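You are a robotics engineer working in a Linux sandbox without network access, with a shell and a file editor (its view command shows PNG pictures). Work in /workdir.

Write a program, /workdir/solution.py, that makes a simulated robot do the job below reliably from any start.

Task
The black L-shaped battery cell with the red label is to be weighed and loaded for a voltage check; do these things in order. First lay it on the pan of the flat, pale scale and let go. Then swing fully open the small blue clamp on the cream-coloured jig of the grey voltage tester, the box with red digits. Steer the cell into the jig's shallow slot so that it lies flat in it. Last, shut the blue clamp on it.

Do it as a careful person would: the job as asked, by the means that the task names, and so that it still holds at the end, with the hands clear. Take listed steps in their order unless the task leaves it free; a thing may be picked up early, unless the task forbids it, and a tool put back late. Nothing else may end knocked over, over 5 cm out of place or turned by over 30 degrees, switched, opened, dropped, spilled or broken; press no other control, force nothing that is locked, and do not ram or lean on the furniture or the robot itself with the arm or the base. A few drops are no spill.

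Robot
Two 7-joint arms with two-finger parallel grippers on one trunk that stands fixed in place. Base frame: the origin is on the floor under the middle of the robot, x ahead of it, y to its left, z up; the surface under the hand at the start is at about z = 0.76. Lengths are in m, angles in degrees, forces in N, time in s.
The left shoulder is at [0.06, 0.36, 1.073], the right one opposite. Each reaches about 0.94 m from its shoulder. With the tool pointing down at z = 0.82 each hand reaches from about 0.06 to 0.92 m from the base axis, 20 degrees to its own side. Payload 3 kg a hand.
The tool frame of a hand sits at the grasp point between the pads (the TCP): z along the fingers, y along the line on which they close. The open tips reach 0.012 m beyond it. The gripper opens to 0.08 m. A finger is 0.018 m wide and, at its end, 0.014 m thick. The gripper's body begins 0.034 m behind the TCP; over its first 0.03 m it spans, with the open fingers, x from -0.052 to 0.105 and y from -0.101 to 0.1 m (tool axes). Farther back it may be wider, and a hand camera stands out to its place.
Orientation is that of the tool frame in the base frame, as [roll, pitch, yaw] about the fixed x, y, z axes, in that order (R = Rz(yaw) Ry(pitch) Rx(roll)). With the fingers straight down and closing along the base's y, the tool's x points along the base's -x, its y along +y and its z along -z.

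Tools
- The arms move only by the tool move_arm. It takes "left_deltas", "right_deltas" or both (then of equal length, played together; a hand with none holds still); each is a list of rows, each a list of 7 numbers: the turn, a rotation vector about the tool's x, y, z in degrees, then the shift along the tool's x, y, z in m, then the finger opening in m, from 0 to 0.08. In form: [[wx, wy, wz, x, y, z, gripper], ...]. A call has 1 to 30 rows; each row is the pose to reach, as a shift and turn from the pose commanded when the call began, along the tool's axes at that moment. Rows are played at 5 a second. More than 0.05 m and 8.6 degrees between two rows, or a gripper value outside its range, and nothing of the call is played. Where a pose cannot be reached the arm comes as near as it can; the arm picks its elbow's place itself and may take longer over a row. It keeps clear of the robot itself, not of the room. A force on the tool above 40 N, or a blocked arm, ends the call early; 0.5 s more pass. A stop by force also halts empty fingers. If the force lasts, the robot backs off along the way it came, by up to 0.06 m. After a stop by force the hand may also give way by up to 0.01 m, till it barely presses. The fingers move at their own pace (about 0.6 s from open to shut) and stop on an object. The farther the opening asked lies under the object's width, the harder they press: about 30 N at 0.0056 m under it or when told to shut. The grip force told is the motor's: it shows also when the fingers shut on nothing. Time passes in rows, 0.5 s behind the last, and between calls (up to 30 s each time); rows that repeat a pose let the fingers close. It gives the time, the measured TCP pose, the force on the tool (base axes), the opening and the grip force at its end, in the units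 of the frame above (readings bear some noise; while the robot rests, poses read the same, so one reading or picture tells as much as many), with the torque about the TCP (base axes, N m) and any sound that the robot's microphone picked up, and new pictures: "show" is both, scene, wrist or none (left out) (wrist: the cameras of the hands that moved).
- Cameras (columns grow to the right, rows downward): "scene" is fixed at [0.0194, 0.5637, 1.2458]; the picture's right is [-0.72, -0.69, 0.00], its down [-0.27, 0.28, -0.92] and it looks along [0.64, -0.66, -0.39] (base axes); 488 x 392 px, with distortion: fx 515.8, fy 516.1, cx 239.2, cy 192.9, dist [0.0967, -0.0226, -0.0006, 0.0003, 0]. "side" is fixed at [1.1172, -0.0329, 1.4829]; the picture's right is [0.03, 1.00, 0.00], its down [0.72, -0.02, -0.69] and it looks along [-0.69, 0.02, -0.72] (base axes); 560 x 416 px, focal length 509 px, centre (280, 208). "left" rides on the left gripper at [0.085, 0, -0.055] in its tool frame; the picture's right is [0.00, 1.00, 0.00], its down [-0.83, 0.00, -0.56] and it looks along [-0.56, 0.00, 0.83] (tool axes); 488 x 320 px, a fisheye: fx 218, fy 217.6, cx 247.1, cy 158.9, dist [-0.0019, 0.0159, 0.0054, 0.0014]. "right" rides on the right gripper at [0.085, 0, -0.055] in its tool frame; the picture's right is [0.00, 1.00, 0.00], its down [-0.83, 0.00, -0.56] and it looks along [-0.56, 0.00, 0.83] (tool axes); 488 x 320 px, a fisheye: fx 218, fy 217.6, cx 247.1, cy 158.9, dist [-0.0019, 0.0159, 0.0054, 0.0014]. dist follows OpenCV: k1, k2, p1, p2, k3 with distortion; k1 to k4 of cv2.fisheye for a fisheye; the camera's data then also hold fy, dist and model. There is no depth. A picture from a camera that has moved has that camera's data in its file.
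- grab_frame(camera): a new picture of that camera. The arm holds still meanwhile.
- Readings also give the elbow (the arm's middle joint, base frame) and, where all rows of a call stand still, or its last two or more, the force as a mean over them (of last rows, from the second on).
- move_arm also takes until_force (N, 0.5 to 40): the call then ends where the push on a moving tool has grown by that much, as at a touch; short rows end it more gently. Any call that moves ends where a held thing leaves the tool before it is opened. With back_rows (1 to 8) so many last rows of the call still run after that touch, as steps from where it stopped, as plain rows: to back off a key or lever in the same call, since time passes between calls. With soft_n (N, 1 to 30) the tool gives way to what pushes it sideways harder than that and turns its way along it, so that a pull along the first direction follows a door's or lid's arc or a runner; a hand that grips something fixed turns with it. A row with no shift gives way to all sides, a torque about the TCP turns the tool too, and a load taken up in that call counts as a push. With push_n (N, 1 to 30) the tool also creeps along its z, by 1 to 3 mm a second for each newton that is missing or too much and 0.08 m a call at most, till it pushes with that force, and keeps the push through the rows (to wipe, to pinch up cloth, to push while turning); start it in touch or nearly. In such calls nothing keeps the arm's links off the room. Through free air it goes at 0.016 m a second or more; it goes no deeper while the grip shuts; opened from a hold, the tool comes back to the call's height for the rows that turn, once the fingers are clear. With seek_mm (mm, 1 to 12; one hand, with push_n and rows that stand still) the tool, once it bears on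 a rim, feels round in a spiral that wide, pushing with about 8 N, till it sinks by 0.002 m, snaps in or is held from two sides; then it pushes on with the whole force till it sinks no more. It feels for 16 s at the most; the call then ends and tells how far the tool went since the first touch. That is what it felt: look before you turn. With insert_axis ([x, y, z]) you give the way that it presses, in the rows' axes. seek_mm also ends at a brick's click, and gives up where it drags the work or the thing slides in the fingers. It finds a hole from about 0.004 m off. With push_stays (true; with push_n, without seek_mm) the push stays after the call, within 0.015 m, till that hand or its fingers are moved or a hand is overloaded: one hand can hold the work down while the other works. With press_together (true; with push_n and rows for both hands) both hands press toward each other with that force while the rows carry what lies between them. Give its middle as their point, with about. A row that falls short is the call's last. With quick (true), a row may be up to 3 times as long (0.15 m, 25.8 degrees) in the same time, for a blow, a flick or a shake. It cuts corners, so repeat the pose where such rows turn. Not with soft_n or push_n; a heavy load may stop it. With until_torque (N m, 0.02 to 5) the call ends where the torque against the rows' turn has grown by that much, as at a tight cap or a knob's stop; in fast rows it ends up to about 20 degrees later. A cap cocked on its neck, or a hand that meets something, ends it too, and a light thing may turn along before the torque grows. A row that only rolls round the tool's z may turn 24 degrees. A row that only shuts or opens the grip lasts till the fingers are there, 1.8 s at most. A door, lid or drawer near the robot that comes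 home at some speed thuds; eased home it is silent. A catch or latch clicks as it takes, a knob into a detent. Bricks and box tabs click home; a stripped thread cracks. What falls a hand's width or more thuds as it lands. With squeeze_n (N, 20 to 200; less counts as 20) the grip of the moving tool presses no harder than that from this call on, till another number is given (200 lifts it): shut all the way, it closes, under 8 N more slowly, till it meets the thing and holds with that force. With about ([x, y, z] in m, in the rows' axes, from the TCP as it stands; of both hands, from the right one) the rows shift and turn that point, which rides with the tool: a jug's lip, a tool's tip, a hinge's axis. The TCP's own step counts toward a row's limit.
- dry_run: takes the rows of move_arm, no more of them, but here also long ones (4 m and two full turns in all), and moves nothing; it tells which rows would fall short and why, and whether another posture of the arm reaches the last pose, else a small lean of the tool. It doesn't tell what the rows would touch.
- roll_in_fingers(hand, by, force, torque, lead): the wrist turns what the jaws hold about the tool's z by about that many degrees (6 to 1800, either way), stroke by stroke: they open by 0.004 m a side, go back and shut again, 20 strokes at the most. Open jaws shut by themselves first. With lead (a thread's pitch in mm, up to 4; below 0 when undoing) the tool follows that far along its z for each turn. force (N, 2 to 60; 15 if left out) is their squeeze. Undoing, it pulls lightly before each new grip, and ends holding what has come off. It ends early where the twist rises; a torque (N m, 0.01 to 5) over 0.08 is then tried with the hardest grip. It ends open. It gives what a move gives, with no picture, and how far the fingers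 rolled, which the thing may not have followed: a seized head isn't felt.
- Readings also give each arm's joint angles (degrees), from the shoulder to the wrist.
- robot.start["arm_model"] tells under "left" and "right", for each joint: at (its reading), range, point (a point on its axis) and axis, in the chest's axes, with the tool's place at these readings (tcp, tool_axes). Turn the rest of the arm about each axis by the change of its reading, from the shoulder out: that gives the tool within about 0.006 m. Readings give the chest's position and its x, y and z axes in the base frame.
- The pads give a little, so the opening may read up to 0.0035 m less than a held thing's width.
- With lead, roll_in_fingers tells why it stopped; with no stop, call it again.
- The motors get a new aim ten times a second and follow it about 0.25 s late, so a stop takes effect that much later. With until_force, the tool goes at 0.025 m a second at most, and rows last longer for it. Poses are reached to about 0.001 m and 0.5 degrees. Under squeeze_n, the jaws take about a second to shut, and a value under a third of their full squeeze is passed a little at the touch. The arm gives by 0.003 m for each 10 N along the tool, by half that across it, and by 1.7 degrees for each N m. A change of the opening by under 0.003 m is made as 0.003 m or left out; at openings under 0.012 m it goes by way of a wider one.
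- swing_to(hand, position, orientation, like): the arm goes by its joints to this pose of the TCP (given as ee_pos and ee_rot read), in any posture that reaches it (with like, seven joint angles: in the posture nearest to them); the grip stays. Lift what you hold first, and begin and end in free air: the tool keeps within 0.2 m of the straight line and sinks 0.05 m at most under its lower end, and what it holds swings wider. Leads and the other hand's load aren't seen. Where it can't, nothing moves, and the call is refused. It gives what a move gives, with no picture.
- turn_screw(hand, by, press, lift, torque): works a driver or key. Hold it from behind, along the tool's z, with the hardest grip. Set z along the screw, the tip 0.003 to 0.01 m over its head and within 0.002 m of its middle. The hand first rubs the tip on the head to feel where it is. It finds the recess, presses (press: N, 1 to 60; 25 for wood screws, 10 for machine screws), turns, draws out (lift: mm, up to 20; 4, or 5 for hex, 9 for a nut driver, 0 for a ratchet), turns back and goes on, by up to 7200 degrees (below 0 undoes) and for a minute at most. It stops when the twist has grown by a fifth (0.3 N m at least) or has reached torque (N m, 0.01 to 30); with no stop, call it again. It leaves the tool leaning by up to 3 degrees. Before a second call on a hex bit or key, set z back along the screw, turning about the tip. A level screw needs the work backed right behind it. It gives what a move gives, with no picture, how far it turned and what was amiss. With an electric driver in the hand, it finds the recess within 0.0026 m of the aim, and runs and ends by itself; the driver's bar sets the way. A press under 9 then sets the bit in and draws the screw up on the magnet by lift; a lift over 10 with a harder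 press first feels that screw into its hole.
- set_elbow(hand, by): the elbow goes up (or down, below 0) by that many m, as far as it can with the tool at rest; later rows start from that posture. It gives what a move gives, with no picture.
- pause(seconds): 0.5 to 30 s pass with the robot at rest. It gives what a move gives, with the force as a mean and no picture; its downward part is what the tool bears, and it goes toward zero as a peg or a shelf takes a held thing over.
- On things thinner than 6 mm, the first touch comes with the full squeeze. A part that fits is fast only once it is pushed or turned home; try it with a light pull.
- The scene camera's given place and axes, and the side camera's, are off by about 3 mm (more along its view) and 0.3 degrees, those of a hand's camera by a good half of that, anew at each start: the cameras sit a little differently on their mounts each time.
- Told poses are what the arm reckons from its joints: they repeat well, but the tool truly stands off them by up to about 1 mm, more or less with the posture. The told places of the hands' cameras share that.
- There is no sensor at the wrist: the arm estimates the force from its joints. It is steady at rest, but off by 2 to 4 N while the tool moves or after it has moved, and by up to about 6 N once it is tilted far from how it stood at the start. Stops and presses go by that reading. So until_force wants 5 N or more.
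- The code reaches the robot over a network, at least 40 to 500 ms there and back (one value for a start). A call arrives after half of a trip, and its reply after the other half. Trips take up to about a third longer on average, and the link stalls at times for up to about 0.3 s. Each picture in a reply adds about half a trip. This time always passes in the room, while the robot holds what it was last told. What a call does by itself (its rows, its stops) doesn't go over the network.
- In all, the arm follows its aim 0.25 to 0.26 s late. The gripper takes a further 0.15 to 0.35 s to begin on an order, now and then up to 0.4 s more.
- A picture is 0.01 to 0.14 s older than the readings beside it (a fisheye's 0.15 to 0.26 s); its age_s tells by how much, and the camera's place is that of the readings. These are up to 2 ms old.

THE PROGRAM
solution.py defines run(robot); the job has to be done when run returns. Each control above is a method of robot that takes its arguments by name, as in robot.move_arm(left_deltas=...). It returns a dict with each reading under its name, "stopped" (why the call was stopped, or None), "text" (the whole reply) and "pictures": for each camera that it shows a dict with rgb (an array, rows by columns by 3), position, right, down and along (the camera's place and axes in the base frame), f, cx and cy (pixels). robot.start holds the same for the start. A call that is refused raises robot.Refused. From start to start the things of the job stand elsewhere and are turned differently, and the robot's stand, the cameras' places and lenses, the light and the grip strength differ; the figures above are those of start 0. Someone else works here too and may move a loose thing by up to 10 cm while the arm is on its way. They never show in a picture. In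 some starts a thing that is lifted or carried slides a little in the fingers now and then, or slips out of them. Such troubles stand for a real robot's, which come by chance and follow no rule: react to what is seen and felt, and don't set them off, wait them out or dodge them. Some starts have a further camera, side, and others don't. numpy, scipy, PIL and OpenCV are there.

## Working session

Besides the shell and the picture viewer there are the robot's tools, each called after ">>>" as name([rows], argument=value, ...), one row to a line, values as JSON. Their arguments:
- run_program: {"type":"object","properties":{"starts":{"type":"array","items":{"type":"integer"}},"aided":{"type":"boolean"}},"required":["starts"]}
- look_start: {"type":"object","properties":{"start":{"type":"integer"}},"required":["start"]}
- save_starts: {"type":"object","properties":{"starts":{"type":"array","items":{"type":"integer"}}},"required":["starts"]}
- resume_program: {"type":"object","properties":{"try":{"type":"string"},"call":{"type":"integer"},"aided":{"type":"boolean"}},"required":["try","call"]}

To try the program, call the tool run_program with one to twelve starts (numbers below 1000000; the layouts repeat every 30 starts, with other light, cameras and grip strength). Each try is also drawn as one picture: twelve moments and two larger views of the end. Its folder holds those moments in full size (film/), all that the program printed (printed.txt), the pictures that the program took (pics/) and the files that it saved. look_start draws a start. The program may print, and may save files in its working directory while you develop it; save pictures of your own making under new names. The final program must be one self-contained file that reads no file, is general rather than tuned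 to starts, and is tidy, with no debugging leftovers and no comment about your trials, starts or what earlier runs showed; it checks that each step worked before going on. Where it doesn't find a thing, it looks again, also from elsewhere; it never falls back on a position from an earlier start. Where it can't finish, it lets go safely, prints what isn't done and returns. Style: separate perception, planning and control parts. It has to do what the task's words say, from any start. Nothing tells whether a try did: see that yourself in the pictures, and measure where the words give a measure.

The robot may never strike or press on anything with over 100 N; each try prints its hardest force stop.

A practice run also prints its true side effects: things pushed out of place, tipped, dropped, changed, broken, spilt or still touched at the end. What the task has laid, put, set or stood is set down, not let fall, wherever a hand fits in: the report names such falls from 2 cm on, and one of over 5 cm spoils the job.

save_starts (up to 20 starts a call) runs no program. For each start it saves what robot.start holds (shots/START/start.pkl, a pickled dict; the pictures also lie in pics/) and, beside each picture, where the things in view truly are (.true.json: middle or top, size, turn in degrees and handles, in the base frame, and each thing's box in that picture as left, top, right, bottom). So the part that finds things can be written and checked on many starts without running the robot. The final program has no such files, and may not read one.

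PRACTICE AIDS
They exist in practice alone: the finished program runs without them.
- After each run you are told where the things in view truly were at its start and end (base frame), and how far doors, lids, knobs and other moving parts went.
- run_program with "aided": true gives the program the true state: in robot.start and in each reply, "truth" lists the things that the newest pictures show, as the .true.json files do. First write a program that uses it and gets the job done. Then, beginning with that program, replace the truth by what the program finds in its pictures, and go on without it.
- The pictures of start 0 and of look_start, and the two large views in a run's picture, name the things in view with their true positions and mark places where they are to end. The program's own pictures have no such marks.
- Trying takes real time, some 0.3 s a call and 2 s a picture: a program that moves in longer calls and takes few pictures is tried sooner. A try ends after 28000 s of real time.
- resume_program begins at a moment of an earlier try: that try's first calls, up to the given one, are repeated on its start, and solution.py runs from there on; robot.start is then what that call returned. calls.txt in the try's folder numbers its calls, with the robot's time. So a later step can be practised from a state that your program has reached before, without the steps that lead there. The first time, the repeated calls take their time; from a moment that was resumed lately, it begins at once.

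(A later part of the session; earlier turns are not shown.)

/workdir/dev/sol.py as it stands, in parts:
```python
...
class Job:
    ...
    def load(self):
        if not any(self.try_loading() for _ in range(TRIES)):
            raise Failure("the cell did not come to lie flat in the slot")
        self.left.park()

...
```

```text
truly, at the start (base frame, m): red-flagged battery cell middle [0.409, -0.094, 0.762], turned -7.0 degrees; small steel-top scale pan top [0.718, 0.275, 0.778], turned -90.0 degrees; blue tester clamp middle [0.698, -0.111, 0.796], turned to -0.0 degrees (shut 0.0, open 62.0); tester jig top [0.65, -0.08, 0.778], turned -90.0 degrees; gauge zero key middle [0.62, 0.1, 0.921], slid to -0.0 (shut 0.0, open 0.002); orange gauge lifter middle [0.638, 0.125, 0.828], slid to -0.0 (shut 0.0, open 0.02); small steel-top scale tare button middle [0.614, 0.22, 0.779], slid to -0.0 (shut 0.0, open 0.002); small steel-top scale middle [0.7, 0.275, 0.769], turned -90.0 degrees; thickness gauge middle [0.675, 0.1, 0.855], turned -90.0 degrees; cell tabs middle [0.444, -0.061, 0.762], turned to -0.0 degrees (shut 0.0, open 20.0); battery cell middle [0.524, -0.473, 0.862], turned -89.0 degrees; battery cell middle [0.425, -0.475, 0.862], turned -88.0 degrees; cell tabs middle [0.463, -0.505, 0.863], turned to 17.4 degrees (shut 0.0, open 20.0); cell tabs middle [0.562, -0.503, 0.863], turned to 17.4 degrees (shut 0.0, open 20.0); cell tabs middle [0.364, -0.507, 0.863], turned to 17.4 degrees (shut 0.0, open 20.0); battery cell middle [0.326, -0.478, 0.862], turned -89.0 degrees
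truly, at the end (base frame, m): red-flagged battery cell middle [0.651, -0.08, 0.78], turned -90.0 degrees; small steel-top scale pan top [0.718, 0.275, 0.778], turned -90.0 degrees; blue tester clamp middle [0.698, -0.111, 0.796], turned to 0.8 degrees (shut 0.0, open 62.0); tester jig top [0.65, -0.08, 0.778], turned -90.0 degrees; cell tabs middle [0.367, -0.631, 0.863], turned to 12.7 degrees (shut 0.0, open 20.0); battery cell middle [0.329, -0.601, 0.862], turned -89.0 degrees; cell tabs middle [0.364, -0.507, 0.863], turned to 17.4 degrees (shut 0.0, open 20.0); cell tray middle [0.426, -0.537, 0.861], turned -89.0 degrees; cell tray middle [0.426, -0.537, 0.852], turned -89.0 degrees; battery cell middle [0.326, -0.478, 0.862], turned -89.0 degrees; cell tray middle [0.426, -0.537, 0.842], turned -89.0 degrees; battery cell middle [0.425, -0.475, 0.862], turned -88.0 degrees; cell tabs middle [0.463, -0.505, 0.863], turned to 17.4 degrees (shut 0.0, open 20.0); battery cell middle [0.527, -0.597, 0.862], turned -89.0 degrees; cell tray middle [0.426, -0.537, 0.833], turned -89.0 degrees; cell tray middle [0.426, -0.537, 0.823], turned -89.0 degrees
truly, parts that move: blue tester clamp turns from 0 (shut) to 62 (open) degrees: -0 at the start, -0 to 62 on the way, 0.8 at the end; gauge zero key slides from 0 (shut) to 2 (open) mm: -0 at the start, -0 to -0 on the way, -0 at the end; orange gauge lifter slides from 0 (shut) to 20 (open) mm: -0 at the start, -0 to -0 on the way, -0 at the end; small steel-top scale tare button slides from 0 (shut) to 2 (open) mm: -0 at the start, -0 to -0 on the way, -0 at the end; cell tabs turns from 0 (shut) to 20 (open) degrees: -0 at the start, -0 to -0 on the way, -0 at the end; cell tabs turns from 0 (shut) to 20 (open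) degrees: 17.4 at the start, 17.4 to 17.4 on the way, 17.4 at the end; cell tabs turns from 0 (shut) to 20 (open) degrees: 17.4 at the start, 17.4 to 17.4 on the way, 17.4 at the end; cell tabs turns from 0 (shut) to 20 (open) degrees: 17.4 at the start, 17.4 to 17.4 on the way, 17.4 at the end
Done: find the cell, the scale and the jig
Done: lay the cell on the scale
Done: open the clamp
Done: lay the cell in the slot
Done: shut the clamp on the cell

start 101: the program ran to its end; ended at 282 s after 141 calls; force stops 0; side effects: none; picture: runs/027_start101/film.png
truly, at the start (base frame, m): red-flagged battery cell middle [0.435, 0.275, 0.762], turned 69.0 degrees; small steel-top scale pan top [0.718, 0.225, 0.778], turned -90.0 degrees; blue tester clamp middle [0.698, -0.161, 0.796], turned to -0.0 degrees (shut 0.0, open 62.0); tester jig top [0.65, -0.13, 0.778], turned -90.0 degrees; gauge zero key middle [0.619, 0.05, 0.921], slid to -0.0 (shut 0.0, open 0.002); orange gauge lifter middle [0.638, 0.075, 0.828], slid to -0.0 (shut 0.0, open 0.02); small steel-top scale tare button middle [0.614, 0.17, 0.779], slid to -0.0 (shut 0.0, open 0.002); battery cell middle [0.524, -0.523, 0.862], turned -89.0 degrees; cell tabs middle [0.562, -0.553, 0.863], turned to 17.4 degrees (shut 0.0, open 20.0); tester power switch middle [0.737, -0.078, 0.801], turned to 22.0 degrees (shut -22.0, open 22.0); small steel-top scale middle [0.7, 0.225, 0.769], turned -90.0 degrees; cell tabs middle [0.411, 0.317, 0.762], turned to -0.0 degrees (shut 0.0, open 20.0); thickness gauge middle [0.675, 0.05, 0.855], turned -90.0 degrees; red air valve middle [0.944, -0.18, 0.953], turned to 0.0 degrees (shut 0.0, open 90.0); battery cell middle [0.666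, -0.514, 0.767], turned -88.0 degrees; cell tabs middle [0.463, -0.555, 0.863], turned to 17.4 degrees (shut 0.0, open 20.0)
truly, at the end (base frame, m): red-flagged battery cell middle [0.65, -0.13, 0.78], turned -90.0 degrees; small steel-top scale pan top [0.718, 0.225, 0.778], turned -90.0 degrees; blue tester clamp middle [0.698, -0.161, 0.796], turned to 0.8 degrees (shut 0.0, open 62.0); tester jig top [0.65, -0.13, 0.778], turned -90.0 degrees; battery cell middle [0.33, -0.651, 0.862], turned -89.0 degrees; cell tabs middle [0.364, -0.557, 0.863], turned to 17.4 degrees (shut 0.0, open 20.0); cell tabs middle [0.368, -0.681, 0.863], turned to 12.7 degrees (shut 0.0, open 20.0); cell tray middle [0.426, -0.587, 0.861], turned -89.0 degrees; battery cell middle [0.327, -0.527, 0.862], turned -88.0 degrees; cell tray middle [0.426, -0.587, 0.852], turned -89.0 degrees; battery cell middle [0.425, -0.525, 0.862], turned -88.0 degrees; cell tabs middle [0.463, -0.555, 0.863], turned to 17.4 degrees (shut 0.0, open 20.0); cell tray middle [0.426, -0.587, 0.842], turned -89.0 degrees; cell tray middle [0.426, -0.587, 0.833], turned -89.0 degrees; cell tray middle [0.426, -0.587, 0.823], turned -89.0 degrees; battery cell middle [0.527, -0.647, 0.862], turned -89.0 degrees
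truly, parts that move: blue tester clamp turns from 0 (shut) to 62 (open) degrees: -0 at the start, -0 to 62 on the way, 0.8 at the end; gauge zero key slides from 0 (shut) to 2 (open) mm: -0 at the start, -0 to -0 on the way, -0 at the end; orange gauge lifter slides from 0 (shut) to 20 (open) mm: -0 at the start, -0 to -0 on the way, -0 at the end; small steel-top scale tare button slides from 0 (shut) to 2 (open) mm: -0 at the start, -0 to -0 on the way, -0 at the end; cell tabs turns from 0 (shut) to 20 (open) degrees: 17.4 at the start, 17.4 to 17.4 on the way, 17.4 at the end; tester power switch turns from -22 (shut) to 22 (open) degrees: 22 at the start, 22 to 22 on the way, 22 at the end; cell tabs turns from 0 (shut) to 20 (open) degrees: -0 at the start, -0 to -0 on the way, -0 at the end; red air valve turns from 0 (shut) to 90 (open) degrees: 0 at the start, 0 to 0 on the way, 0 at the end
Done: find the cell, the scale and the jig
Done: lay the cell on the scale
Done: open the clamp
Done: lay the cell in the slot
Done: shut the clamp on the cell

start 102: the program ran to its end; ended at 395 s after 193 calls; force stops 0; side effects: none; picture: runs/027_start102/film.png
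truly, at the start (base frame, m): red-flagged battery cell middle [0.379, 0.162, 0.762], turned 54.0 degrees; small steel-top scale pan top [0.718, 0.225, 0.778], turned -90.0 degrees; blue tester clamp middle [0.698, -0.161, 0.796], turned to -0.0 degrees (shut 0.0, open 62.0); tester jig top [0.65, -0.13, 0.778], turned -90.0 degrees; gauge zero key middle [0.62, 0.05, 0.921], slid to -0.0 (shut 0.0, open 0.002); orange gauge lifter middle [0.638, 0.075, 0.828], slid to -0.0 (shut 0.0, open 0.02); small steel-top scale tare button middle [0.614, 0.17, 0.779], slid to -0.0 (shut 0.0, open 0.002); cell tabs middle [0.366, 0.209, 0.762], turned to -0.0 degrees (shut 0.0, open 20.0); battery cell middle [0.524, -0.523, 0.862], turned -89.0 degrees; cell tabs middle [0.562, -0.553, 0.863], turned to 17.4 degrees (shut 0.0, open 20.0); tester power switch middle [0.737, -0.078, 0.801], turned to 22.0 degrees (shut -22.0, open 22.0); thickness gauge middle [0.675, 0.05, 0.855], turned -90.0 degrees; small steel-top scale middle [0.7, 0.225, 0.769], turned -90.0 degrees; battery cell middle [0.425, -0.525, 0.862], turned -88.0 degrees; cell tabs middle [0.463, -0.555, 0.863], turned to 17.4 degrees (shut 0.0, open 20.0); red air valve middle [0.944, -0.18, 0.953], turned to 0.0 degrees (shut 0.0, open 90.0)
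truly, at the end (base frame, m): red-flagged battery cell middle [0.65, -0.13, 0.78], turned -90.0 degrees; small steel-top scale pan top [0.718, 0.225, 0.778], turned -90.0 degrees; blue tester clamp middle [0.698, -0.161, 0.796], turned to 0.8 degrees (shut 0.0, open 62.0); tester jig top [0.65, -0.13, 0.778], turned -90.0 degrees; battery cell middle [0.329, -0.651, 0.862], turned -89.0 degrees; cell tabs middle [0.364, -0.557, 0.863], turned to 17.4 degrees (shut 0.0, open 20.0); cell tabs middle [0.367, -0.681, 0.863], turned to 12.7 degrees (shut 0.0, open 20.0); cell tray middle [0.426, -0.587, 0.861], turned -89.0 degrees; battery cell middle [0.326, -0.528, 0.862], turned -89.0 degrees; cell tray middle [0.426, -0.587, 0.852], turned -89.0 degrees; battery cell middle [0.425, -0.525, 0.862], turned -88.0 degrees; cell tabs middle [0.463, -0.555, 0.863], turned to 17.4 degrees (shut 0.0, open 20.0); cell tray middle [0.426, -0.587, 0.842], turned -89.0 degrees; cell tray middle [0.426, -0.587, 0.833], turned -89.0 degrees; cell tray middle [0.426, -0.587, 0.823], turned -89.0 degrees; battery cell middle [0.527, -0.647, 0.862], turned -89.0 degrees
truly, parts that move: blue tester clamp turns from 0 (shut) to 62 (open) degrees: -0 at the start, -0 to 62 on the way, 0.8 at the end; gauge zero key slides from 0 (shut) to 2 (open) mm: -0 at the start, -0 to -0 on the way, -0 at the end; orange gauge lifter slides from 0 (shut) to 20 (open) mm: -0 at the start, -0 to -0 on the way, -0 at the end; small steel-top scale tare button slides from 0 (shut) to 2 (open) mm: -0 at the start, -0 to -0 on the way, -0 at the end; cell tabs turns from 0 (shut) to 20 (open) degrees: -0 at the start, -0 to -0 on the way, -0 at the end; cell tabs turns from 0 (shut) to 20 (open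) degrees: 17.4 at the start, 17.4 to 17.4 on the way, 17.4 at the end; tester power switch turns from -22 (shut) to 22 (open) degrees: 22 at the start, 22 to 22 on the way, 22 at the end; cell tabs turns from 0 (shut) to 20 (open) degrees: 17.4 at the start, 17.4 to 17.4 on the way, 17.4 at the end
Done: find the cell, the scale and the jig
Done: lay the cell on the scale
Done: open the clamp
Done: lay the cell in the slot
Done: shut the clamp on the cell

start 103: the program ran to its end; ended at 197 s after 105 calls; force stops 0; side effects: none; picture: runs/027_start103/film.png
truly, at the start (base frame, m): red-flagged battery cell middle [0.431, 0.212, 0.762], turned -134.0 degrees; small steel-top scale pan top [0.718, 0.175, 0.778], turned -90.0 degrees; blue tester clamp middle [0.698, -0.211, 0.796], turned to -0.0 degrees (shut 0.0, open 62.0); tester jig top [0.65, -0.18, 0.778], turned -90.0 degrees; gauge zero key middle [0.619, 0.0, 0.921], slid to -0.0 (shut 0.0, open 0.002); orange gauge lifter middle [0.638, 0.025, 0.828], slid to -0.0 (shut 0.0, open 0.02); small steel-top scale tare button middle [0.614, 0.12, 0.779], slid to -0.0 (shut 0.0, open 0.002); thickness gauge middle [0.675, 0.0, 0.855], turned -90.0 degrees; small steel-top scale middle [0.7, 0.175, 0.769], turned -90.0 degrees; cell tabs middle [0.436, 0.164, 0.762], turned to -0.0 degrees (shut 0.0, open 20.0); battery cell middle [0.524, -0.573, 0.862], turned -89.0 degrees; battery cell middle [0.425, -0.575, 0.862], turned -88.0 degrees; cell tabs middle [0.463, -0.605, 0.863], turned to 17.4 degrees (shut 0.0, open 20.0); cell tabs middle [0.562, -0.603, 0.863], turned to 17.4 degrees (shut 0.0, open 20.0); cell tray middle [0.755, 0.425, 0.766], turned -90.0 degrees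; recheck bin middle [0.95, 0.2, 0.79], turned -90.0 degrees
truly, at the end (base frame, m): red-flagged battery cell middle [0.65, -0.18, 0.78], turned -90.0 degrees; small steel-top scale pan top [0.718, 0.175, 0.778], turned -90.0 degrees; blue tester clamp middle [0.698, -0.211, 0.796], turned to 0.8 degrees (shut 0.0, open 62.0); tester jig top [0.65, -0.18, 0.778], turned -90.0 degrees; cell tabs middle [0.364, -0.607, 0.863], turned to 17.4 degrees (shut 0.0, open 20.0); battery cell middle [0.326, -0.578, 0.862], turned -89.0 degrees; battery cell middle [0.425, -0.575, 0.862], turned -88.0 degrees; cell tray middle [0.426, -0.637, 0.861], turned -89.0 degrees; battery cell middle [0.329, -0.701, 0.862], turned -89.0 degrees; cell tray middle [0.426, -0.637, 0.852], turned -89.0 degrees; cell tabs middle [0.463, -0.605, 0.863], turned to 17.4 degrees (shut 0.0, open 20.0); cell tabs middle [0.367, -0.731, 0.863], turned to 12.7 degrees (shut 0.0, open 20.0); cell tray middle [0.426, -0.637, 0.842], turned -89.0 degrees; cell tray middle [0.426, -0.637, 0.833], turned -89.0 degrees; cell tray middle [0.426, -0.637, 0.823], turned -89.0 degrees; battery cell middle [0.524, -0.573, 0.862], turned -89.0 degrees
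truly, parts that move: blue tester clamp turns from 0 (shut) to 62 (open) degrees: -0 at the start, -0 to 62 on the way, 0.8 at the end; gauge zero key slides from 0 (shut) to 2 (open) mm: -0 at the start, -0 to -0 on the way, -0 at the end; orange gauge lifter slides from 0 (shut) to 20 (open) mm: -0 at the start, -0 to -0 on the way, -0 at the end; small steel-top scale tare button slides from 0 (shut) to 2 (open) mm: -0 at the start, -0 to -0 on the way, -0 at the end; cell tabs turns from 0 (shut) to 20 (open) degrees: -0 at the start, -0 to -0 on the way, -0 at the end; cell tabs turns from 0 (shut) to 20 (open) degrees: 17.4 at the start, 17.4 to 17.4 on the way, 17.4 at the end; cell tabs turns from 0 (shut) to 20 (open) degrees: 17.4 at the start, 17.4 to 17.4 on the way, 17.4 at the end; cell tabs turns from 0 (shut) to 20 (open) degrees: 17.4 at the start, 17.4 to 17.4 on the way, 17.4 at the end
Done: find the cell, the scale and the jig
Done: lay the cell on the scale
Done: open the clamp
Done: lay the cell in the slot
Done: shut the clamp on the cell

start 104: the program ran to its end; ended at 213 s after 109 calls; force stops 0; side effects: none; picture: runs/027_start104/film.png
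truly, at the start (base frame, m): red-flagged battery cell middle [0.365, -0.113, 0.762], turned -119.0 degrees; small steel-top scale pan top [0.718, 0.275, 0.778], turned -90.0 degrees; blue tester clamp middle [0.698, -0.111, 0.796], turned to -0.0 degrees (shut 0.0, open 62.0); tester jig top [0.65, -0.08, 0.778], turned -90.0 degrees; gauge zero key middle [0.62, 0.1, 0.921], slid to -0.0 (shut 0.0, open 0.002); orange gauge lifter middle [0.638, 0.125, 0.828], slid to -0.0 (shut 0.0, open 0.02); thickness gauge middle [0.675, 0.1, 0.855], turned -90.0 degrees; battery cell middle [0.524, -0.473, 0.862], turned -89.0 degrees; cell tabs middle [0.562, -0.503, 0.863], turned to 17.4 degrees (shut 0.0, open 20.0); small steel-top scale tare button middle [0.614, 0.22, 0.779], slid to -0.0 (shut 0.0, open 0.002); small steel-top scale middle [0.7, 0.275, 0.769], turned -90.0 degrees; cell tabs middle [0.463, -0.505, 0.863], turned to 17.4 degrees (shut 0.0, open 20.0); battery cell middle [0.425, -0.475, 0.862], turned -88.0 degrees; tester power switch middle [0.737, -0.028, 0.801], turned to 22.0 degrees (shut -22.0, open 22.0); battery cell middle [0.666, -0.465, 0.767], turned -88.0 degrees; cell tray middle [0.426, -0.537, 0.861], turned -89.0 degrees
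truly, at the end (base frame, m): red-flagged battery cell middle [0.65, -0.08, 0.78], turned -90.0 degrees; small steel-top scale pan top [0.718, 0.275, 0.778], turned -90.0 degrees; blue tester clamp middle [0.698, -0.111, 0.796], turned to 0.8 degrees (shut 0.0, open 62.0); tester jig top [0.65, -0.08, 0.778], turned -90.0 degrees; cell tabs middle [0.367, -0.631, 0.863], turned to 12.7 degrees (shut 0.0, open 20.0); battery cell middle [0.329, -0.601, 0.862], turned -89.0 degrees; cell tabs middle [0.364, -0.507, 0.863], turned to 17.4 degrees (shut 0.0, open 20.0); cell tray middle [0.426, -0.537, 0.861], turned -89.0 degrees; cell tray middle [0.426, -0.537, 0.852], turned -89.0 degrees; battery cell middle [0.326, -0.478, 0.862], turned -89.0 degrees; cell tray middle [0.426, -0.537, 0.842], turned -89.0 degrees; battery cell middle [0.425, -0.475, 0.862], turned -88.0 degrees; cell tabs middle [0.463, -0.505, 0.863], turned to 17.4 degrees (shut 0.0, open 20.0); battery cell middle [0.527, -0.597, 0.862], turned -89.0 degrees; cell tray middle [0.426, -0.537, 0.833], turned -89.0 degrees; cell tray middle [0.426, -0.537, 0.823], turned -89.0 degrees
truly, parts that move: blue tester clamp turns from 0 (shut) to 62 (open) degrees: -0 at the start, -0 to 62 on the way, 0.8 at the end; gauge zero key slides from 0 (shut) to 2 (open) mm: -0 at the start, -0 to -0 on the way, -0 at the end; orange gauge lifter slides from 0 (shut) to 20 (open) mm: -0 at the start, -0 to -0 on the way, -0 at the end; cell tabs turns from 0 (shut) to 20 (open) degrees: 17.4 at the start, 17.4 to 17.4 on the way, 17.4 at the end; small steel-top scale tare button slides from 0 (shut) to 2 (open) mm: -0 at the start, -0 to -0 on the way, -0 at the end; cell tabs turns from 0 (shut) to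 20 (open) degrees: 17.4 at the start, 17.4 to 17.4 on the way, 17.4 at the end; tester power switch turns from -22 (shut) to 22 (open) degrees: 22 at the start, 22 to 22 on the way, 22 at the end; cell tabs turns from 0 (shut) to 20 (open) degrees: 17.4 at the start, 17.4 to 17.4 on the way, 17.4 at the end
Done: find the cell, the scale and the jig
Done: lay the cell on the scale
Done: open the clamp
Done: lay the cell in the slot
Done: shut the clamp on the cell

start 105: the program ran to its end; ended at 250 s after 118 calls; force stops 0; side effects: none; picture: runs/027_start105/film.png
truly, at the start (base frame, m): red-flagged battery cell middle [0.379, -0.021, 0.762], turned 170.0 degrees; small steel-top scale pan top [0.718, 0.225, 0.778], turned -90.0 degrees; blue tester clamp middle [0.698, -0.161, 0.796], turned to -0.0 degrees (shut 0.0, open 62.0); tester jig top [0.65, -0.13, 0.778], turned -90.0 degrees; gauge zero key middle [0.62, 0.05, 0.921], slid to -0.0 (shut 0.0, open 0.002); orange gauge lifter middle [0.638, 0.075, 0.828], slid to -0.0 (shut 0.0, open 0.02); small steel-top scale tare button middle [0.614, 0.17, 0.779], slid to -0.0 (shut 0.0, open 0.002); thickness gauge middle [0.675, 0.05, 0.855], turned -90.0 degrees; small steel-top scale middle [0.7, 0.225, 0.769], turned -90.0 degrees; cell tabs middle [0.342, -0.053, 0.762], turned to -0.0 degrees (shut 0.0, open 20.0); battery cell middle [0.524, -0.523, 0.862], turned -89.0 degrees; tester power switch middle [0.737, -0.078, 0.801], turned to 22.0 degrees (shut -22.0, open 22.0); battery cell middle [0.425, -0.525, 0.862], turned -88.0 degrees; cell tabs middle [0.463, -0.555, 0.863], turned to 17.4 degrees (shut 0.0, open 20.0); cell tabs middle [0.562, -0.553, 0.863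], turned to 17.4 degrees (shut 0.0, open 20.0); battery cell middle [0.326, -0.528, 0.862], turned -89.0 degrees
truly, at the end (base frame, m): red-flagged battery cell middle [0.65, -0.13, 0.78], turned -90.0 degrees; small steel-top scale pan top [0.718, 0.225, 0.778], turned -90.0 degrees; blue tester clamp middle [0.698, -0.161, 0.796], turned to 0.8 degrees (shut 0.0, open 62.0); tester jig top [0.65, -0.13, 0.778], turned -90.0 degrees; battery cell middle [0.329, -0.651, 0.862], turned -89.0 degrees; cell tabs middle [0.364, -0.557, 0.863], turned to 17.4 degrees (shut 0.0, open 20.0); cell tabs middle [0.367, -0.681, 0.863], turned to 12.7 degrees (shut 0.0, open 20.0); cell tray middle [0.426, -0.587, 0.861], turned -89.0 degrees; battery cell middle [0.326, -0.528, 0.862], turned -89.0 degrees; cell tray middle [0.426, -0.587, 0.852], turned -89.0 degrees; battery cell middle [0.425, -0.525, 0.862], turned -88.0 degrees; cell tabs middle [0.463, -0.555, 0.863], turned to 17.4 degrees (shut 0.0, open 20.0); cell tray middle [0.426, -0.587, 0.842], turned -89.0 degrees; cell tray middle [0.426, -0.587, 0.833], turned -89.0 degrees; cell tray middle [0.426, -0.587, 0.823], turned -89.0 degrees; battery cell middle [0.527, -0.647, 0.862], turned -89.0 degrees
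truly, parts that move: blue tester clamp turns from 0 (shut) to 62 (open) degrees: -0 at the start, -0 to 62 on the way, 0.8 at the end; gauge zero key slides from 0 (shut) to 2 (open) mm: -0 at the start, -0 to -0 on the way, -0 at the end; orange gauge lifter slides from 0 (shut) to 20 (open) mm: -0 at the start, -0 to -0 on the way, -0 at the end; small steel-top scale tare button slides from 0 (shut) to 2 (open) mm: -0 at the start, -0 to -0 on the way, -0 at the end; cell tabs turns from 0 (shut) to 20 (open) degrees: -0 at the start, -0 to -0 on the way, -0 at the end; tester power switch turns from -22 (shut) to 22 (open) degrees: 22 at the start, 22 to 22 on the way, 22 at the end; cell tabs turns from 0 (shut) to 20 (open) degrees: 17.4 at the start, 17.4 to 17.4 on the way, 17.4 at the end; cell tabs turns from 0 (shut) to 20 (open) degrees: 17.4 at the start, 17.4 to 17.4 on the way, 17.4 at the end
Done: find the cell, the scale and the jig
Done: lay the cell on the scale
Done: open the clamp
Done: lay the cell in the slot
Done: shut the clamp on the cell

start 106: the program ran to its end; ended at 299 s after 138 calls; force stops 0; side effects: none; picture: runs/027_start106/film.png
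truly, at the start (base frame, m): red-flagged battery cell middle [0.484, -0.168, 0.762], turned 129.0 degrees; small steel-top scale pan top [0.718, 0.225, 0.778], turned -90.0 degrees; blue tester clamp middle [0.698, -0.161, 0.796], turned to -0.0 degrees (shut 0.0, open 62.0); tester jig top [0.65, -0.13, 0.778], turned -90.0 degrees; gauge zero key middle [0.619, 0.05, 0.921], slid to -0.0 (shut 0.0, open 0.002); orange gauge lifter middle [0.638, 0.075, 0.828], slid to -0.0 (shut 0.0, open 0.02); small steel-top scale tare button middle [0.614, 0.17, 0.779], slid to -0.0 (shut 0.0, open 0.002); thickness gauge middle [0.675, 0.05, 0.855], turned -90.0 degrees; battery cell middle [0.524, -0.523, 0.862], turned -89.0 degrees; cell tabs middle [0.562, -0.553, 0.863], turned to 17.4 degrees (shut 0.0, open 20.0); small steel-top scale middle [0.7, 0.225, 0.769], turned -90.0 degrees; battery cell middle [0.425, -0.525, 0.862], turned -88.0 degrees; cell tabs middle [0.463, -0.555, 0.863], turned to 17.4 degrees (shut 0.0, open 20.0); cell tabs middle [0.436, -0.168, 0.762], turned to -0.0 degrees (shut 0.0, open 20.0); cell tray middle [0.426, -0.587, 0.861], turned -89.0 degrees; cell tray middle [0.426, -0.587, 0.852], turned -89.0 degrees
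truly, at the end (base frame, m): red-flagged battery cell middle [0.65, -0.13, 0.78], turned -90.0 degrees; small steel-top scale pan top [0.718, 0.225, 0.778], turned -90.0 degrees; blue tester clamp middle [0.698, -0.161, 0.796], turned to 0.8 degrees (shut 0.0, open 62.0); tester jig top [0.65, -0.13, 0.778], turned -90.0 degrees; battery cell middle [0.33, -0.651, 0.862], turned -89.0 degrees; cell tabs middle [0.368, -0.681, 0.863], turned to 12.7 degrees (shut 0.0, open 20.0); cell tabs middle [0.364, -0.557, 0.863], turned to 17.4 degrees (shut 0.0, open 20.0); cell tray middle [0.426, -0.587, 0.861], turned -89.0 degrees; battery cell middle [0.327, -0.527, 0.862], turned -88.0 degrees; cell tray middle [0.426, -0.587, 0.852], turned -89.0 degrees; battery cell middle [0.425, -0.525, 0.862], turned -88.0 degrees; cell tabs middle [0.463, -0.555, 0.863], turned to 17.4 degrees (shut 0.0, open 20.0); cell tray middle [0.426, -0.587, 0.842], turned -89.0 degrees; cell tray middle [0.426, -0.587, 0.833], turned -89.0 degrees; cell tray middle [0.426, -0.587, 0.823], turned -89.0 degrees; battery cell middle [0.527, -0.647, 0.862], turned -89.0 degrees
truly, parts that move: blue tester clamp turns from 0 (shut) to 62 (open) degrees: -0 at the start, -0 to 62 on the way, 0.8 at the end; gauge zero key slides from 0 (shut) to 2 (open) mm: -0 at the start, -0 to -0 on the way, -0 at the end; orange gauge lifter slides from 0 (shut) to 20 (open) mm: -0 at the start, -0 to -0 on the way, -0 at the end; small steel-top scale tare button slides from 0 (shut) to 2 (open) mm: -0 at the start, -0 to -0 on the way, -0 at the end; cell tabs turns from 0 (shut) to 20 (open) degrees: 17.4 at the start, 17.4 to 17.4 on the way, 17.4 at the end; cell tabs turns from 0 (shut) to 20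 (open) degrees: 17.4 at the start, 17.4 to 17.4 on the way, 17.4 at the end; cell tabs turns from 0 (shut) to 20 (open) degrees: -0 at the start, -0 to -0 on the way, -0 at the end; cell tabs turns from 0 (shut) to 20 (open) degrees: 17.4 at the start, 17.4 to 17.4 on the way, 17.4 at the end
Done: find the cell, the scale and the jig
Done: lay the cell on the scale
Done: open the clamp
Done: lay the cell in the slot
Done: shut the clamp on the cell

start 107: the program ran to its end; ended at 352 s after 176 calls; force stops 0; side effects: none; picture: runs/027_start107/film.png
truly, at the start (base frame, m): red-flagged battery cell middle [0.445, -0.021, 0.762], turned 99.0 degrees; small steel-top scale pan top [0.718, 0.225, 0.778], turned -90.0 degrees; blue tester clamp middle [0.698, -0.161, 0.796], turned to -0.0 degrees (shut 0.0, open 62.0); tester jig top [0.65, -0.13, 0.778], turned -90.0 degrees; gauge zero key middle [0.62, 0.05, 0.921], slid to -0.0 (shut 0.0, open 0.002); orange gauge lifter middle [0.638, 0.075, 0.828], slid to -0.0 (shut 0.0, open 0.02); battery cell middle [0.524, -0.523, 0.862], turned -89.0 degrees; small steel-top scale tare button middle [0.614, 0.17, 0.779], slid to -0.0 (shut 0.0, open 0.002); thickness gauge middle [0.675, 0.05, 0.855], turned -90.0 degrees; battery cell middle [0.425, -0.525, 0.862], turned -88.0 degrees; cell tabs middle [0.562, -0.553, 0.863], turned to 17.4 degrees (shut 0.0, open 20.0); cell tabs middle [0.463, -0.555, 0.863], turned to 17.4 degrees (shut 0.0, open 20.0); cell tabs middle [0.403, 0.003, 0.762], turned to -0.0 degrees (shut 0.0, open 20.0); cell tray middle [0.426, -0.587, 0.861], turned -89.0 degrees; small steel-top scale middle [0.7, 0.225, 0.769], turned -90.0 degrees;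 battery cell middle [0.326, -0.528, 0.862], turned -89.0 degrees
truly, at the end (base frame, m): red-flagged battery cell middle [0.65, -0.13, 0.78], turned -90.0 degrees; small steel-top scale pan top [0.718, 0.225, 0.778], turned -90.0 degrees; blue tester clamp middle [0.698, -0.161, 0.796], turned to 0.8 degrees (shut 0.0, open 62.0); tester jig top [0.65, -0.13, 0.778], turned -90.0 degrees; battery cell middle [0.329, -0.651, 0.862], turned -89.0 degrees; cell tabs middle [0.364, -0.557, 0.863], turned to 17.4 degrees (shut 0.0, open 20.0); cell tabs middle [0.367, -0.681, 0.863], turned to 12.7 degrees (shut 0.0, open 20.0); cell tray middle [0.426, -0.587, 0.861], turned -89.0 degrees; battery cell middle [0.326, -0.528, 0.862], turned -89.0 degrees; cell tray middle [0.426, -0.587, 0.852], turned -89.0 degrees; battery cell middle [0.425, -0.525, 0.862], turned -88.0 degrees; cell tabs middle [0.463, -0.555, 0.863], turned to 17.4 degrees (shut 0.0, open 20.0); cell tray middle [0.426, -0.587, 0.842], turned -89.0 degrees; cell tray middle [0.426, -0.587, 0.833], turned -89.0 degrees; cell tray middle [0.426, -0.587, 0.823], turned -89.0 degrees; battery cell middle [0.527, -0.647, 0.862], turned -89.0 degrees
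truly, parts that move: blue tester clamp turns from 0 (shut) to 62 (open) degrees: -0 at the start, -0 to 62 on the way, 0.8 at the end; gauge zero key slides from 0 (shut) to 2 (open) mm: -0 at the start, -0 to -0 on the way, -0 at the end; orange gauge lifter slides from 0 (shut) to 20 (open) mm: -0 at the start, -0 to -0 on the way, -0 at the end; small steel-top scale tare button slides from 0 (shut) to 2 (open) mm: -0 at the start, -0 to -0 on the way, -0 at the end; cell tabs turns from 0 (shut) to 20 (open) degrees: 17.4 at the start, 17.4 to 17.4 on the way, 17.4 at the end; cell tabs turns from 0 (shut) to 20 (open) degrees: 17.4 at the start, 17.4 to 17.4 on the way, 17.4 at the end; cell tabs turns from 0 (shut) to 20 (open) degrees: -0 at the start, -0 to -0 on the way, -0 at the end; cell tabs turns from 0 (shut) to 20 (open) degrees: 17.4 at the start, 17.4 to 17.4 on the way, 17.4 at the end
Done: find the cell, the scale and the jig
Done: lay the cell on the scale
Done: open the clamp
Done: lay the cell in the slot
Done: shut the clamp on the cell

start 108: the program ran to its end; ended at 210 s after 111 calls; force stops 0; side effects: none; picture: runs/027_start108/film.png
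truly, at the start (base frame, m): red-flagged battery cell middle [0.438, 0.258, 0.762], turned -171.0 degrees; small steel-top scale pan top [0.768, 0.225, 0.778], turned -90.0 degrees; blue tester clamp middle [0.748, -0.161, 0.796], turned to -0.0 degrees (shut 0.0, open 62.0); tester jig top [0.7, -0.13, 0.778], turned -90.0 degrees; gauge zero key middle [0.67, 0.05, 0.921], slid to -0.0 (shut 0.0, open 0.002); orange gauge lifter middle [0.688, 0.075, 0.828], slid to -0.0 (shut 0.0, open 0.02); small steel-top scale tare button middle [0.664, 0.17, 0.779], slid to -0.0 (shut 0.0, open 0.002); thickness gauge middle [0.725, 0.05, 0.855], turned -90.0 degrees; small steel-top scale middle [0.75, 0.225, 0.769], turned -90.0 degrees; cell tabs middle [0.414, 0.216, 0.762], turned to -0.0 degrees (shut 0.0, open 20.0); battery cell middle [0.574, -0.523, 0.862], turned -89.0 degrees; battery cell middle [0.475, -0.525, 0.862], turned -88.0 degrees; cell tabs middle [0.513, -0.555, 0.863], turned to 17.4 degrees (shut 0.0, open 20.0); cell tabs middle [0.612, -0.553, 0.863], turned to 17.4 degrees (shut 0.0, open 20.0); battery cell middle [0.376, -0.528, 0.862], turned -89.0 degrees; cell tray middle [0.805, 0.475, 0.766], turned -90.0 degrees
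truly, at the end (base frame, m): red-flagged battery cell middle [0.7, -0.129, 0.78], turned -90.0 degrees; small steel-top scale pan top [0.768, 0.225, 0.778], turned -90.0 degrees; blue tester clamp middle [0.748, -0.161, 0.796], turned to 0.8 degrees (shut 0.0, open 62.0); tester jig top [0.7, -0.13, 0.778], turned -90.0 degrees; battery cell middle [0.379, -0.651, 0.862], turned -89.0 degrees; cell tabs middle [0.414, -0.557, 0.863], turned to 17.4 degrees (shut 0.0, open 20.0); cell tabs middle [0.417, -0.681, 0.863], turned to 12.7 degrees (shut 0.0, open 20.0); battery cell middle [0.376, -0.528, 0.862], turned -89.0 degrees; cell tray middle [0.476, -0.587, 0.861], turned -89.0 degrees; battery cell middle [0.475, -0.525, 0.862], turned -88.0 degrees; cell tray middle [0.476, -0.587, 0.852], turned -89.0 degrees; cell tray middle [0.476, -0.587, 0.842], turned -89.0 degrees; cell tabs middle [0.513, -0.555, 0.863], turned to 17.4 degrees (shut 0.0, open 20.0); cell tray middle [0.476, -0.587, 0.833], turned -89.0 degrees; cell tray middle [0.476, -0.587, 0.823], turned -89.0 degrees; cell tray middle [0.476, -0.587, 0.814], turned -89.0 degrees
truly, parts that move: blue tester clamp turns from 0 (shut) to 62 (open) degrees: -0 at the start, -0 to 62 on the way, 0.8 at the end; gauge zero key slides from 0 (shut) to 2 (open) mm: -0 at the start, -0 to -0 on the way, -0 at the end; orange gauge lifter slides from 0 (shut) to 20 (open) mm: -0 at the start, -0 to -0 on the way, -0 at the end; small steel-top scale tare button slides from 0 (shut) to 2 (open) mm: -0 at the start, -0 to -0 on the way, -0 at the end; cell tabs turns from 0 (shut) to 20 (open) degrees: -0 at the start, -0 to -0 on the way, -0 at the end; cell tabs turns from 0 (shut) to 20 (open) degrees: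 17.4 at the start, 17.4 to 17.4 on the way, 17.4 at the end; cell tabs turns from 0 (shut) to 20 (open) degrees: 17.4 at the start, 17.4 to 17.4 on the way, 17.4 at the end; cell tabs turns from 0 (shut) to 20 (open) degrees: 17.4 at the start, 17.4 to 17.4 on the way, 17.4 at the end
Done: find the cell, the scale and the jig
Done: lay the cell on the scale
Done: open the clamp
Done: lay the cell in the slot
Done: shut the clamp on the cell
```

View /workdir/runs/027_start102/film.png

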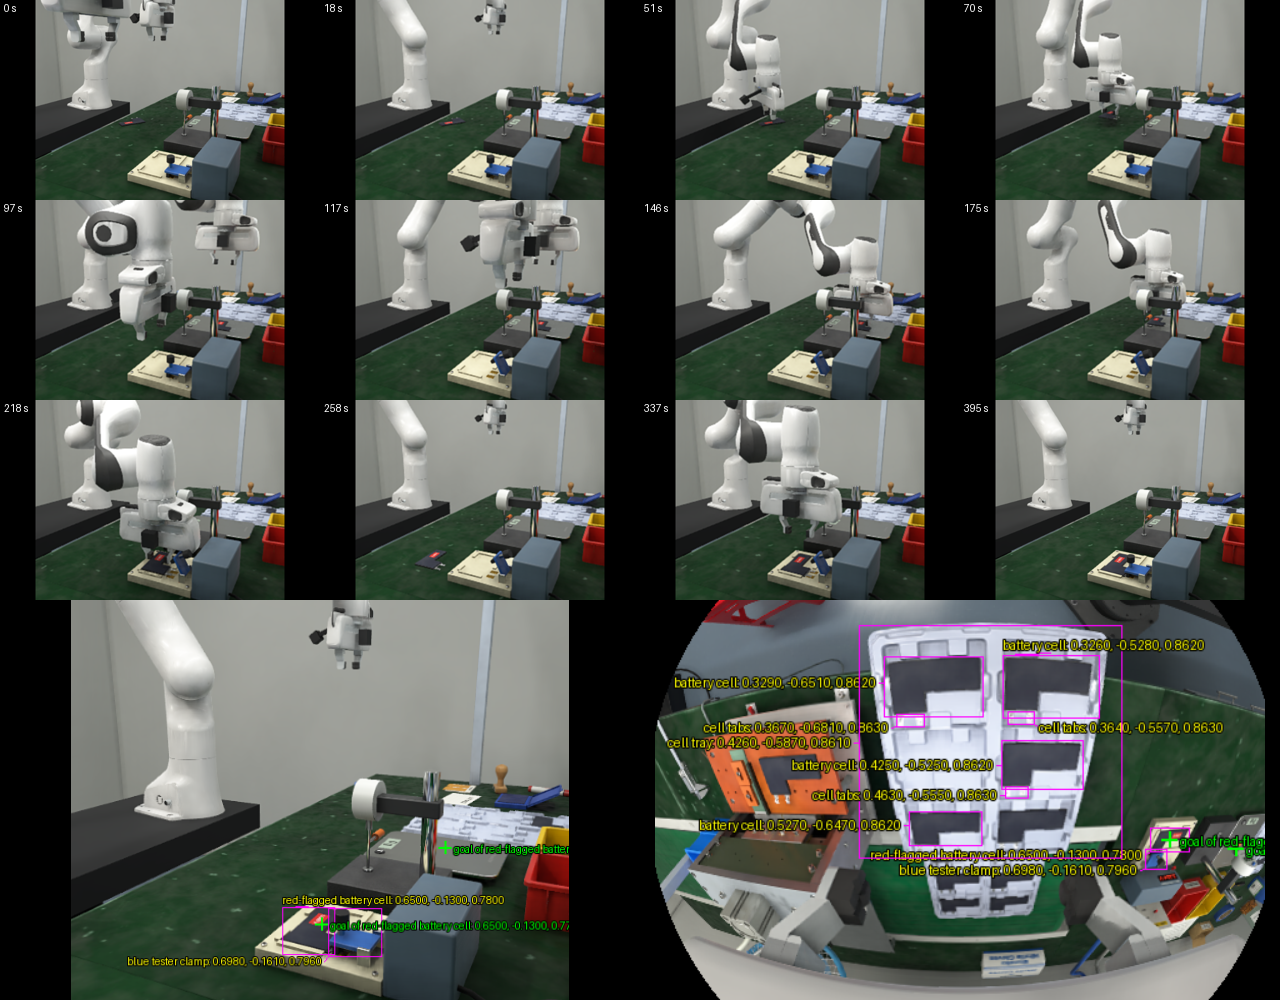

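```bash
cd /workdir; ls runs/027_start102 runs/027_start102/film; ls runs/027_start102/pics | head -8; ls runs/027_start102/pics | wc -l; head -30 runs/027_start102/calls.txt | cut -c1-200
```

```text
runs/027_start102:
calls.txt
film
film.png
pics
printed.txt
solution.py

runs/027_start102/film:
00_0s.png
01_18s.png
02_51s.png
03_70s.png
04_97s.png
05_117s.png
06_146s.png
07_175s.png
08_218s.png
09_258s.png
10_337s.png
11_395s.png
000_left.json
000_left.png
000_right.json
000_right.png
000_scene.json
000_scene.png
000_side.json
000_side.png
90
1 3.1 s move_arm
2 5.0 s swing_to
3 6.8 s move_arm
4 7.8 s move_arm
5 9.9 s move_arm
6 10.9 s move_arm
7 14.5 s move_arm
8 15.7 s move_arm
9 17.5 s swing_to
10 20.7 s move_arm
11 23.1 s swing_to
12 24.3 s move_arm
13 25.3 s move_arm
14 27.4 s move_arm
15 28.6 s move_arm
16 29.6 s move_arm
17 45.3 s move_arm
18 47.1 s move_arm
19 48.1 s move_arm
20 50.1 s move_arm
21 51.1 s move_arm
22 52.9 s move_arm
23 56.7 s move_arm
24 57.9 s move_arm
25 60.3 s move_arm
26 61.9 s move_arm
27 62.9 s move_arm
28 64.8 s move_arm
29 70.1 s move_arm
30 71.5 s move_arm
```

```bash
cd /workdir; ls runs/027_start102/pics/*.png | xargs -n1 basename | tr '\n' ' '; echo; sed -n 85,150p runs/027_start102/calls.txt | tr '\n' ';'; echo; cat runs/027_start102/pics/$(ls runs/027_start102/pics | grep json | sed -n 20p)
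```

```text
000_left.png 000_right.png 000_scene.png 000_side.png 005_right.png 007_right.png 017_left.png 021_left.png 025_left.png 027_left.png 036_left.png 042_left.png 047_left.png 055_right.png 071_right.png 079_left.png 081_left.png 089_left.png 096_left.png 105_left.png 110_left.png 117_left.png 125_left.png 126_left.png 129_left.png 131_left.png 133_left.png 135_left.png 138_left.png 141_left.png 145_left.png 153_left.png 165_right.png 167_right.png 175_left.png 177_left.png 181_left.png 183_left.png 190_left.png 193_left.png 194_left.png 196_left.png 201_left.png 213_right.png 226_right.png 
85 177.0 s move_arm;86 178.0 s move_arm;87 179.8 s move_arm;88 184.1 s move_arm;89 185.3 s move_arm;90 187.7 s move_arm;91 188.9 s move_arm;92 189.9 s move_arm;93 192.2 s move_arm;94 193.9 s move_arm;95 195.6 s move_arm;96 197.2 s move_arm;97 198.8 s move_arm;98 200.6 s move_arm;99 201.7 s move_arm;100 203.4 s move_arm;101 205.5 s move_arm;102 206.5 s move_arm;103 208.5 s move_arm;104 209.6 s move_arm;105 211.7 s move_arm;106 212.7 s move_arm;107 214.8 s move_arm;108 215.8 s move_arm;109 218.1 s move_arm;110 219.1 s move_arm;111 221.5 s move_arm;112 222.7 s move_arm;113 223.7 s move_arm;114 226.0 s move_arm;115 227.2 s move_arm;116 228.4 s move_arm;117 229.4 s move_arm;118 231.5 s move_arm;119 232.7 s move_arm;120 233.9 s move_arm;121 235.1 s move_arm;122 236.9 s move_arm;123 238.1 s move_arm;124 239.1 s move_arm;125 244.2 s move_arm;126 246.3 s move_arm;127 247.9 s move_arm;128 249.8 s move_arm;129 254.6 s move_arm;130 256.9 s swing_to;131 258.1 s move_arm;132 261.3 s move_arm;133 263.6 s swing_to;134 264.6 s move_arm;135 266.6 s move_arm;136 267.6 s move_arm;137 271.0 s move_arm;138 272.2 s move_arm;139 274.3 s swing_to;140 277.5 s move_arm;141 279.9 s swing_to;142 281.1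 s move_arm;143 282.1 s move_arm;144 284.1 s move_arm;145 285.1 s move_arm;146 302.1 s move_arm;147 303.9 s move_arm;148 304.9 s move_arm;149 307.0 s move_arm;150 308.0 s move_arm;
{"position": [0.6078, 0.3198, 0.9249], "right": [0.9983, 0.0589, -0.0039], "down": [0.0506, -0.821, 0.5686], "along": [0.0303, -0.5679, -0.8225], "f": 218.0, "cx": 247.1, "cy": 158.9, "fy": 217.6, "dist": [-0.0019, 0.0159, 0.0054, 0.0014], "model": "fisheye", "age_s": 0.202}
```

```bash
cd /workdir; python3 - <<'E'
import cv2, numpy as np, json
d='runs/027_start102/pics/'
names=['125','126','129','131','133','135','138','141','145']
ims=[cv2.imread(d+n+'_left.png') for n in names]
for n,i in zip(names,ims):
    cv2.putText(i,n,(5,20),0,0.7,(0,255,255),2)
    j=json.load(open(d+n+'_left.json')); print(n,j['position'],j['right'],j['along'])
cv2.imwrite('dev/m102.png',np.vstack([np.hstack(ims[k:k+3]) for k in (0,3,6)]))
E
```

```text
125 [0.6366, -0.0378, 0.8585] [1.0, -0.006, -0.0016] [-0.0046, -0.5436, -0.8393]
126 [0.6366, -0.0378, 0.8585] [1.0, -0.006, -0.0016] [-0.0046, -0.5436, -0.8393]
129 [0.6371, -0.0378, 0.8521] [1.0, -0.0053, 0.0065] [0.0026, -0.5405, -0.8414]
131 [0.6371, -0.0378, 0.8521] [1.0, -0.0053, 0.0065] [0.0026, -0.5405, -0.8414]
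133 [0.6359, -0.0379, 0.8527] [1.0, -0.0056, 0.0025] [-0.0009, -0.5339, -0.8456]
135 [0.6369, -0.0381, 0.8531] [1.0, -0.0055, -0.0016] [-0.0043, -0.5273, -0.8497]
138 [0.6369, -0.0415, 0.8549] [1.0, 0.0009, 0.0008] [0.0012, -0.5097, -0.8604]
141 [0.6378, -0.0393, 0.8545] [1.0, -0.0079, -0.0071] [-0.0101, -0.513, -0.8583]
145 [0.6374, -0.0418, 0.8561] [1.0, 0.0007, 0.0011] [0.0013, -0.4949, -0.8689]
```

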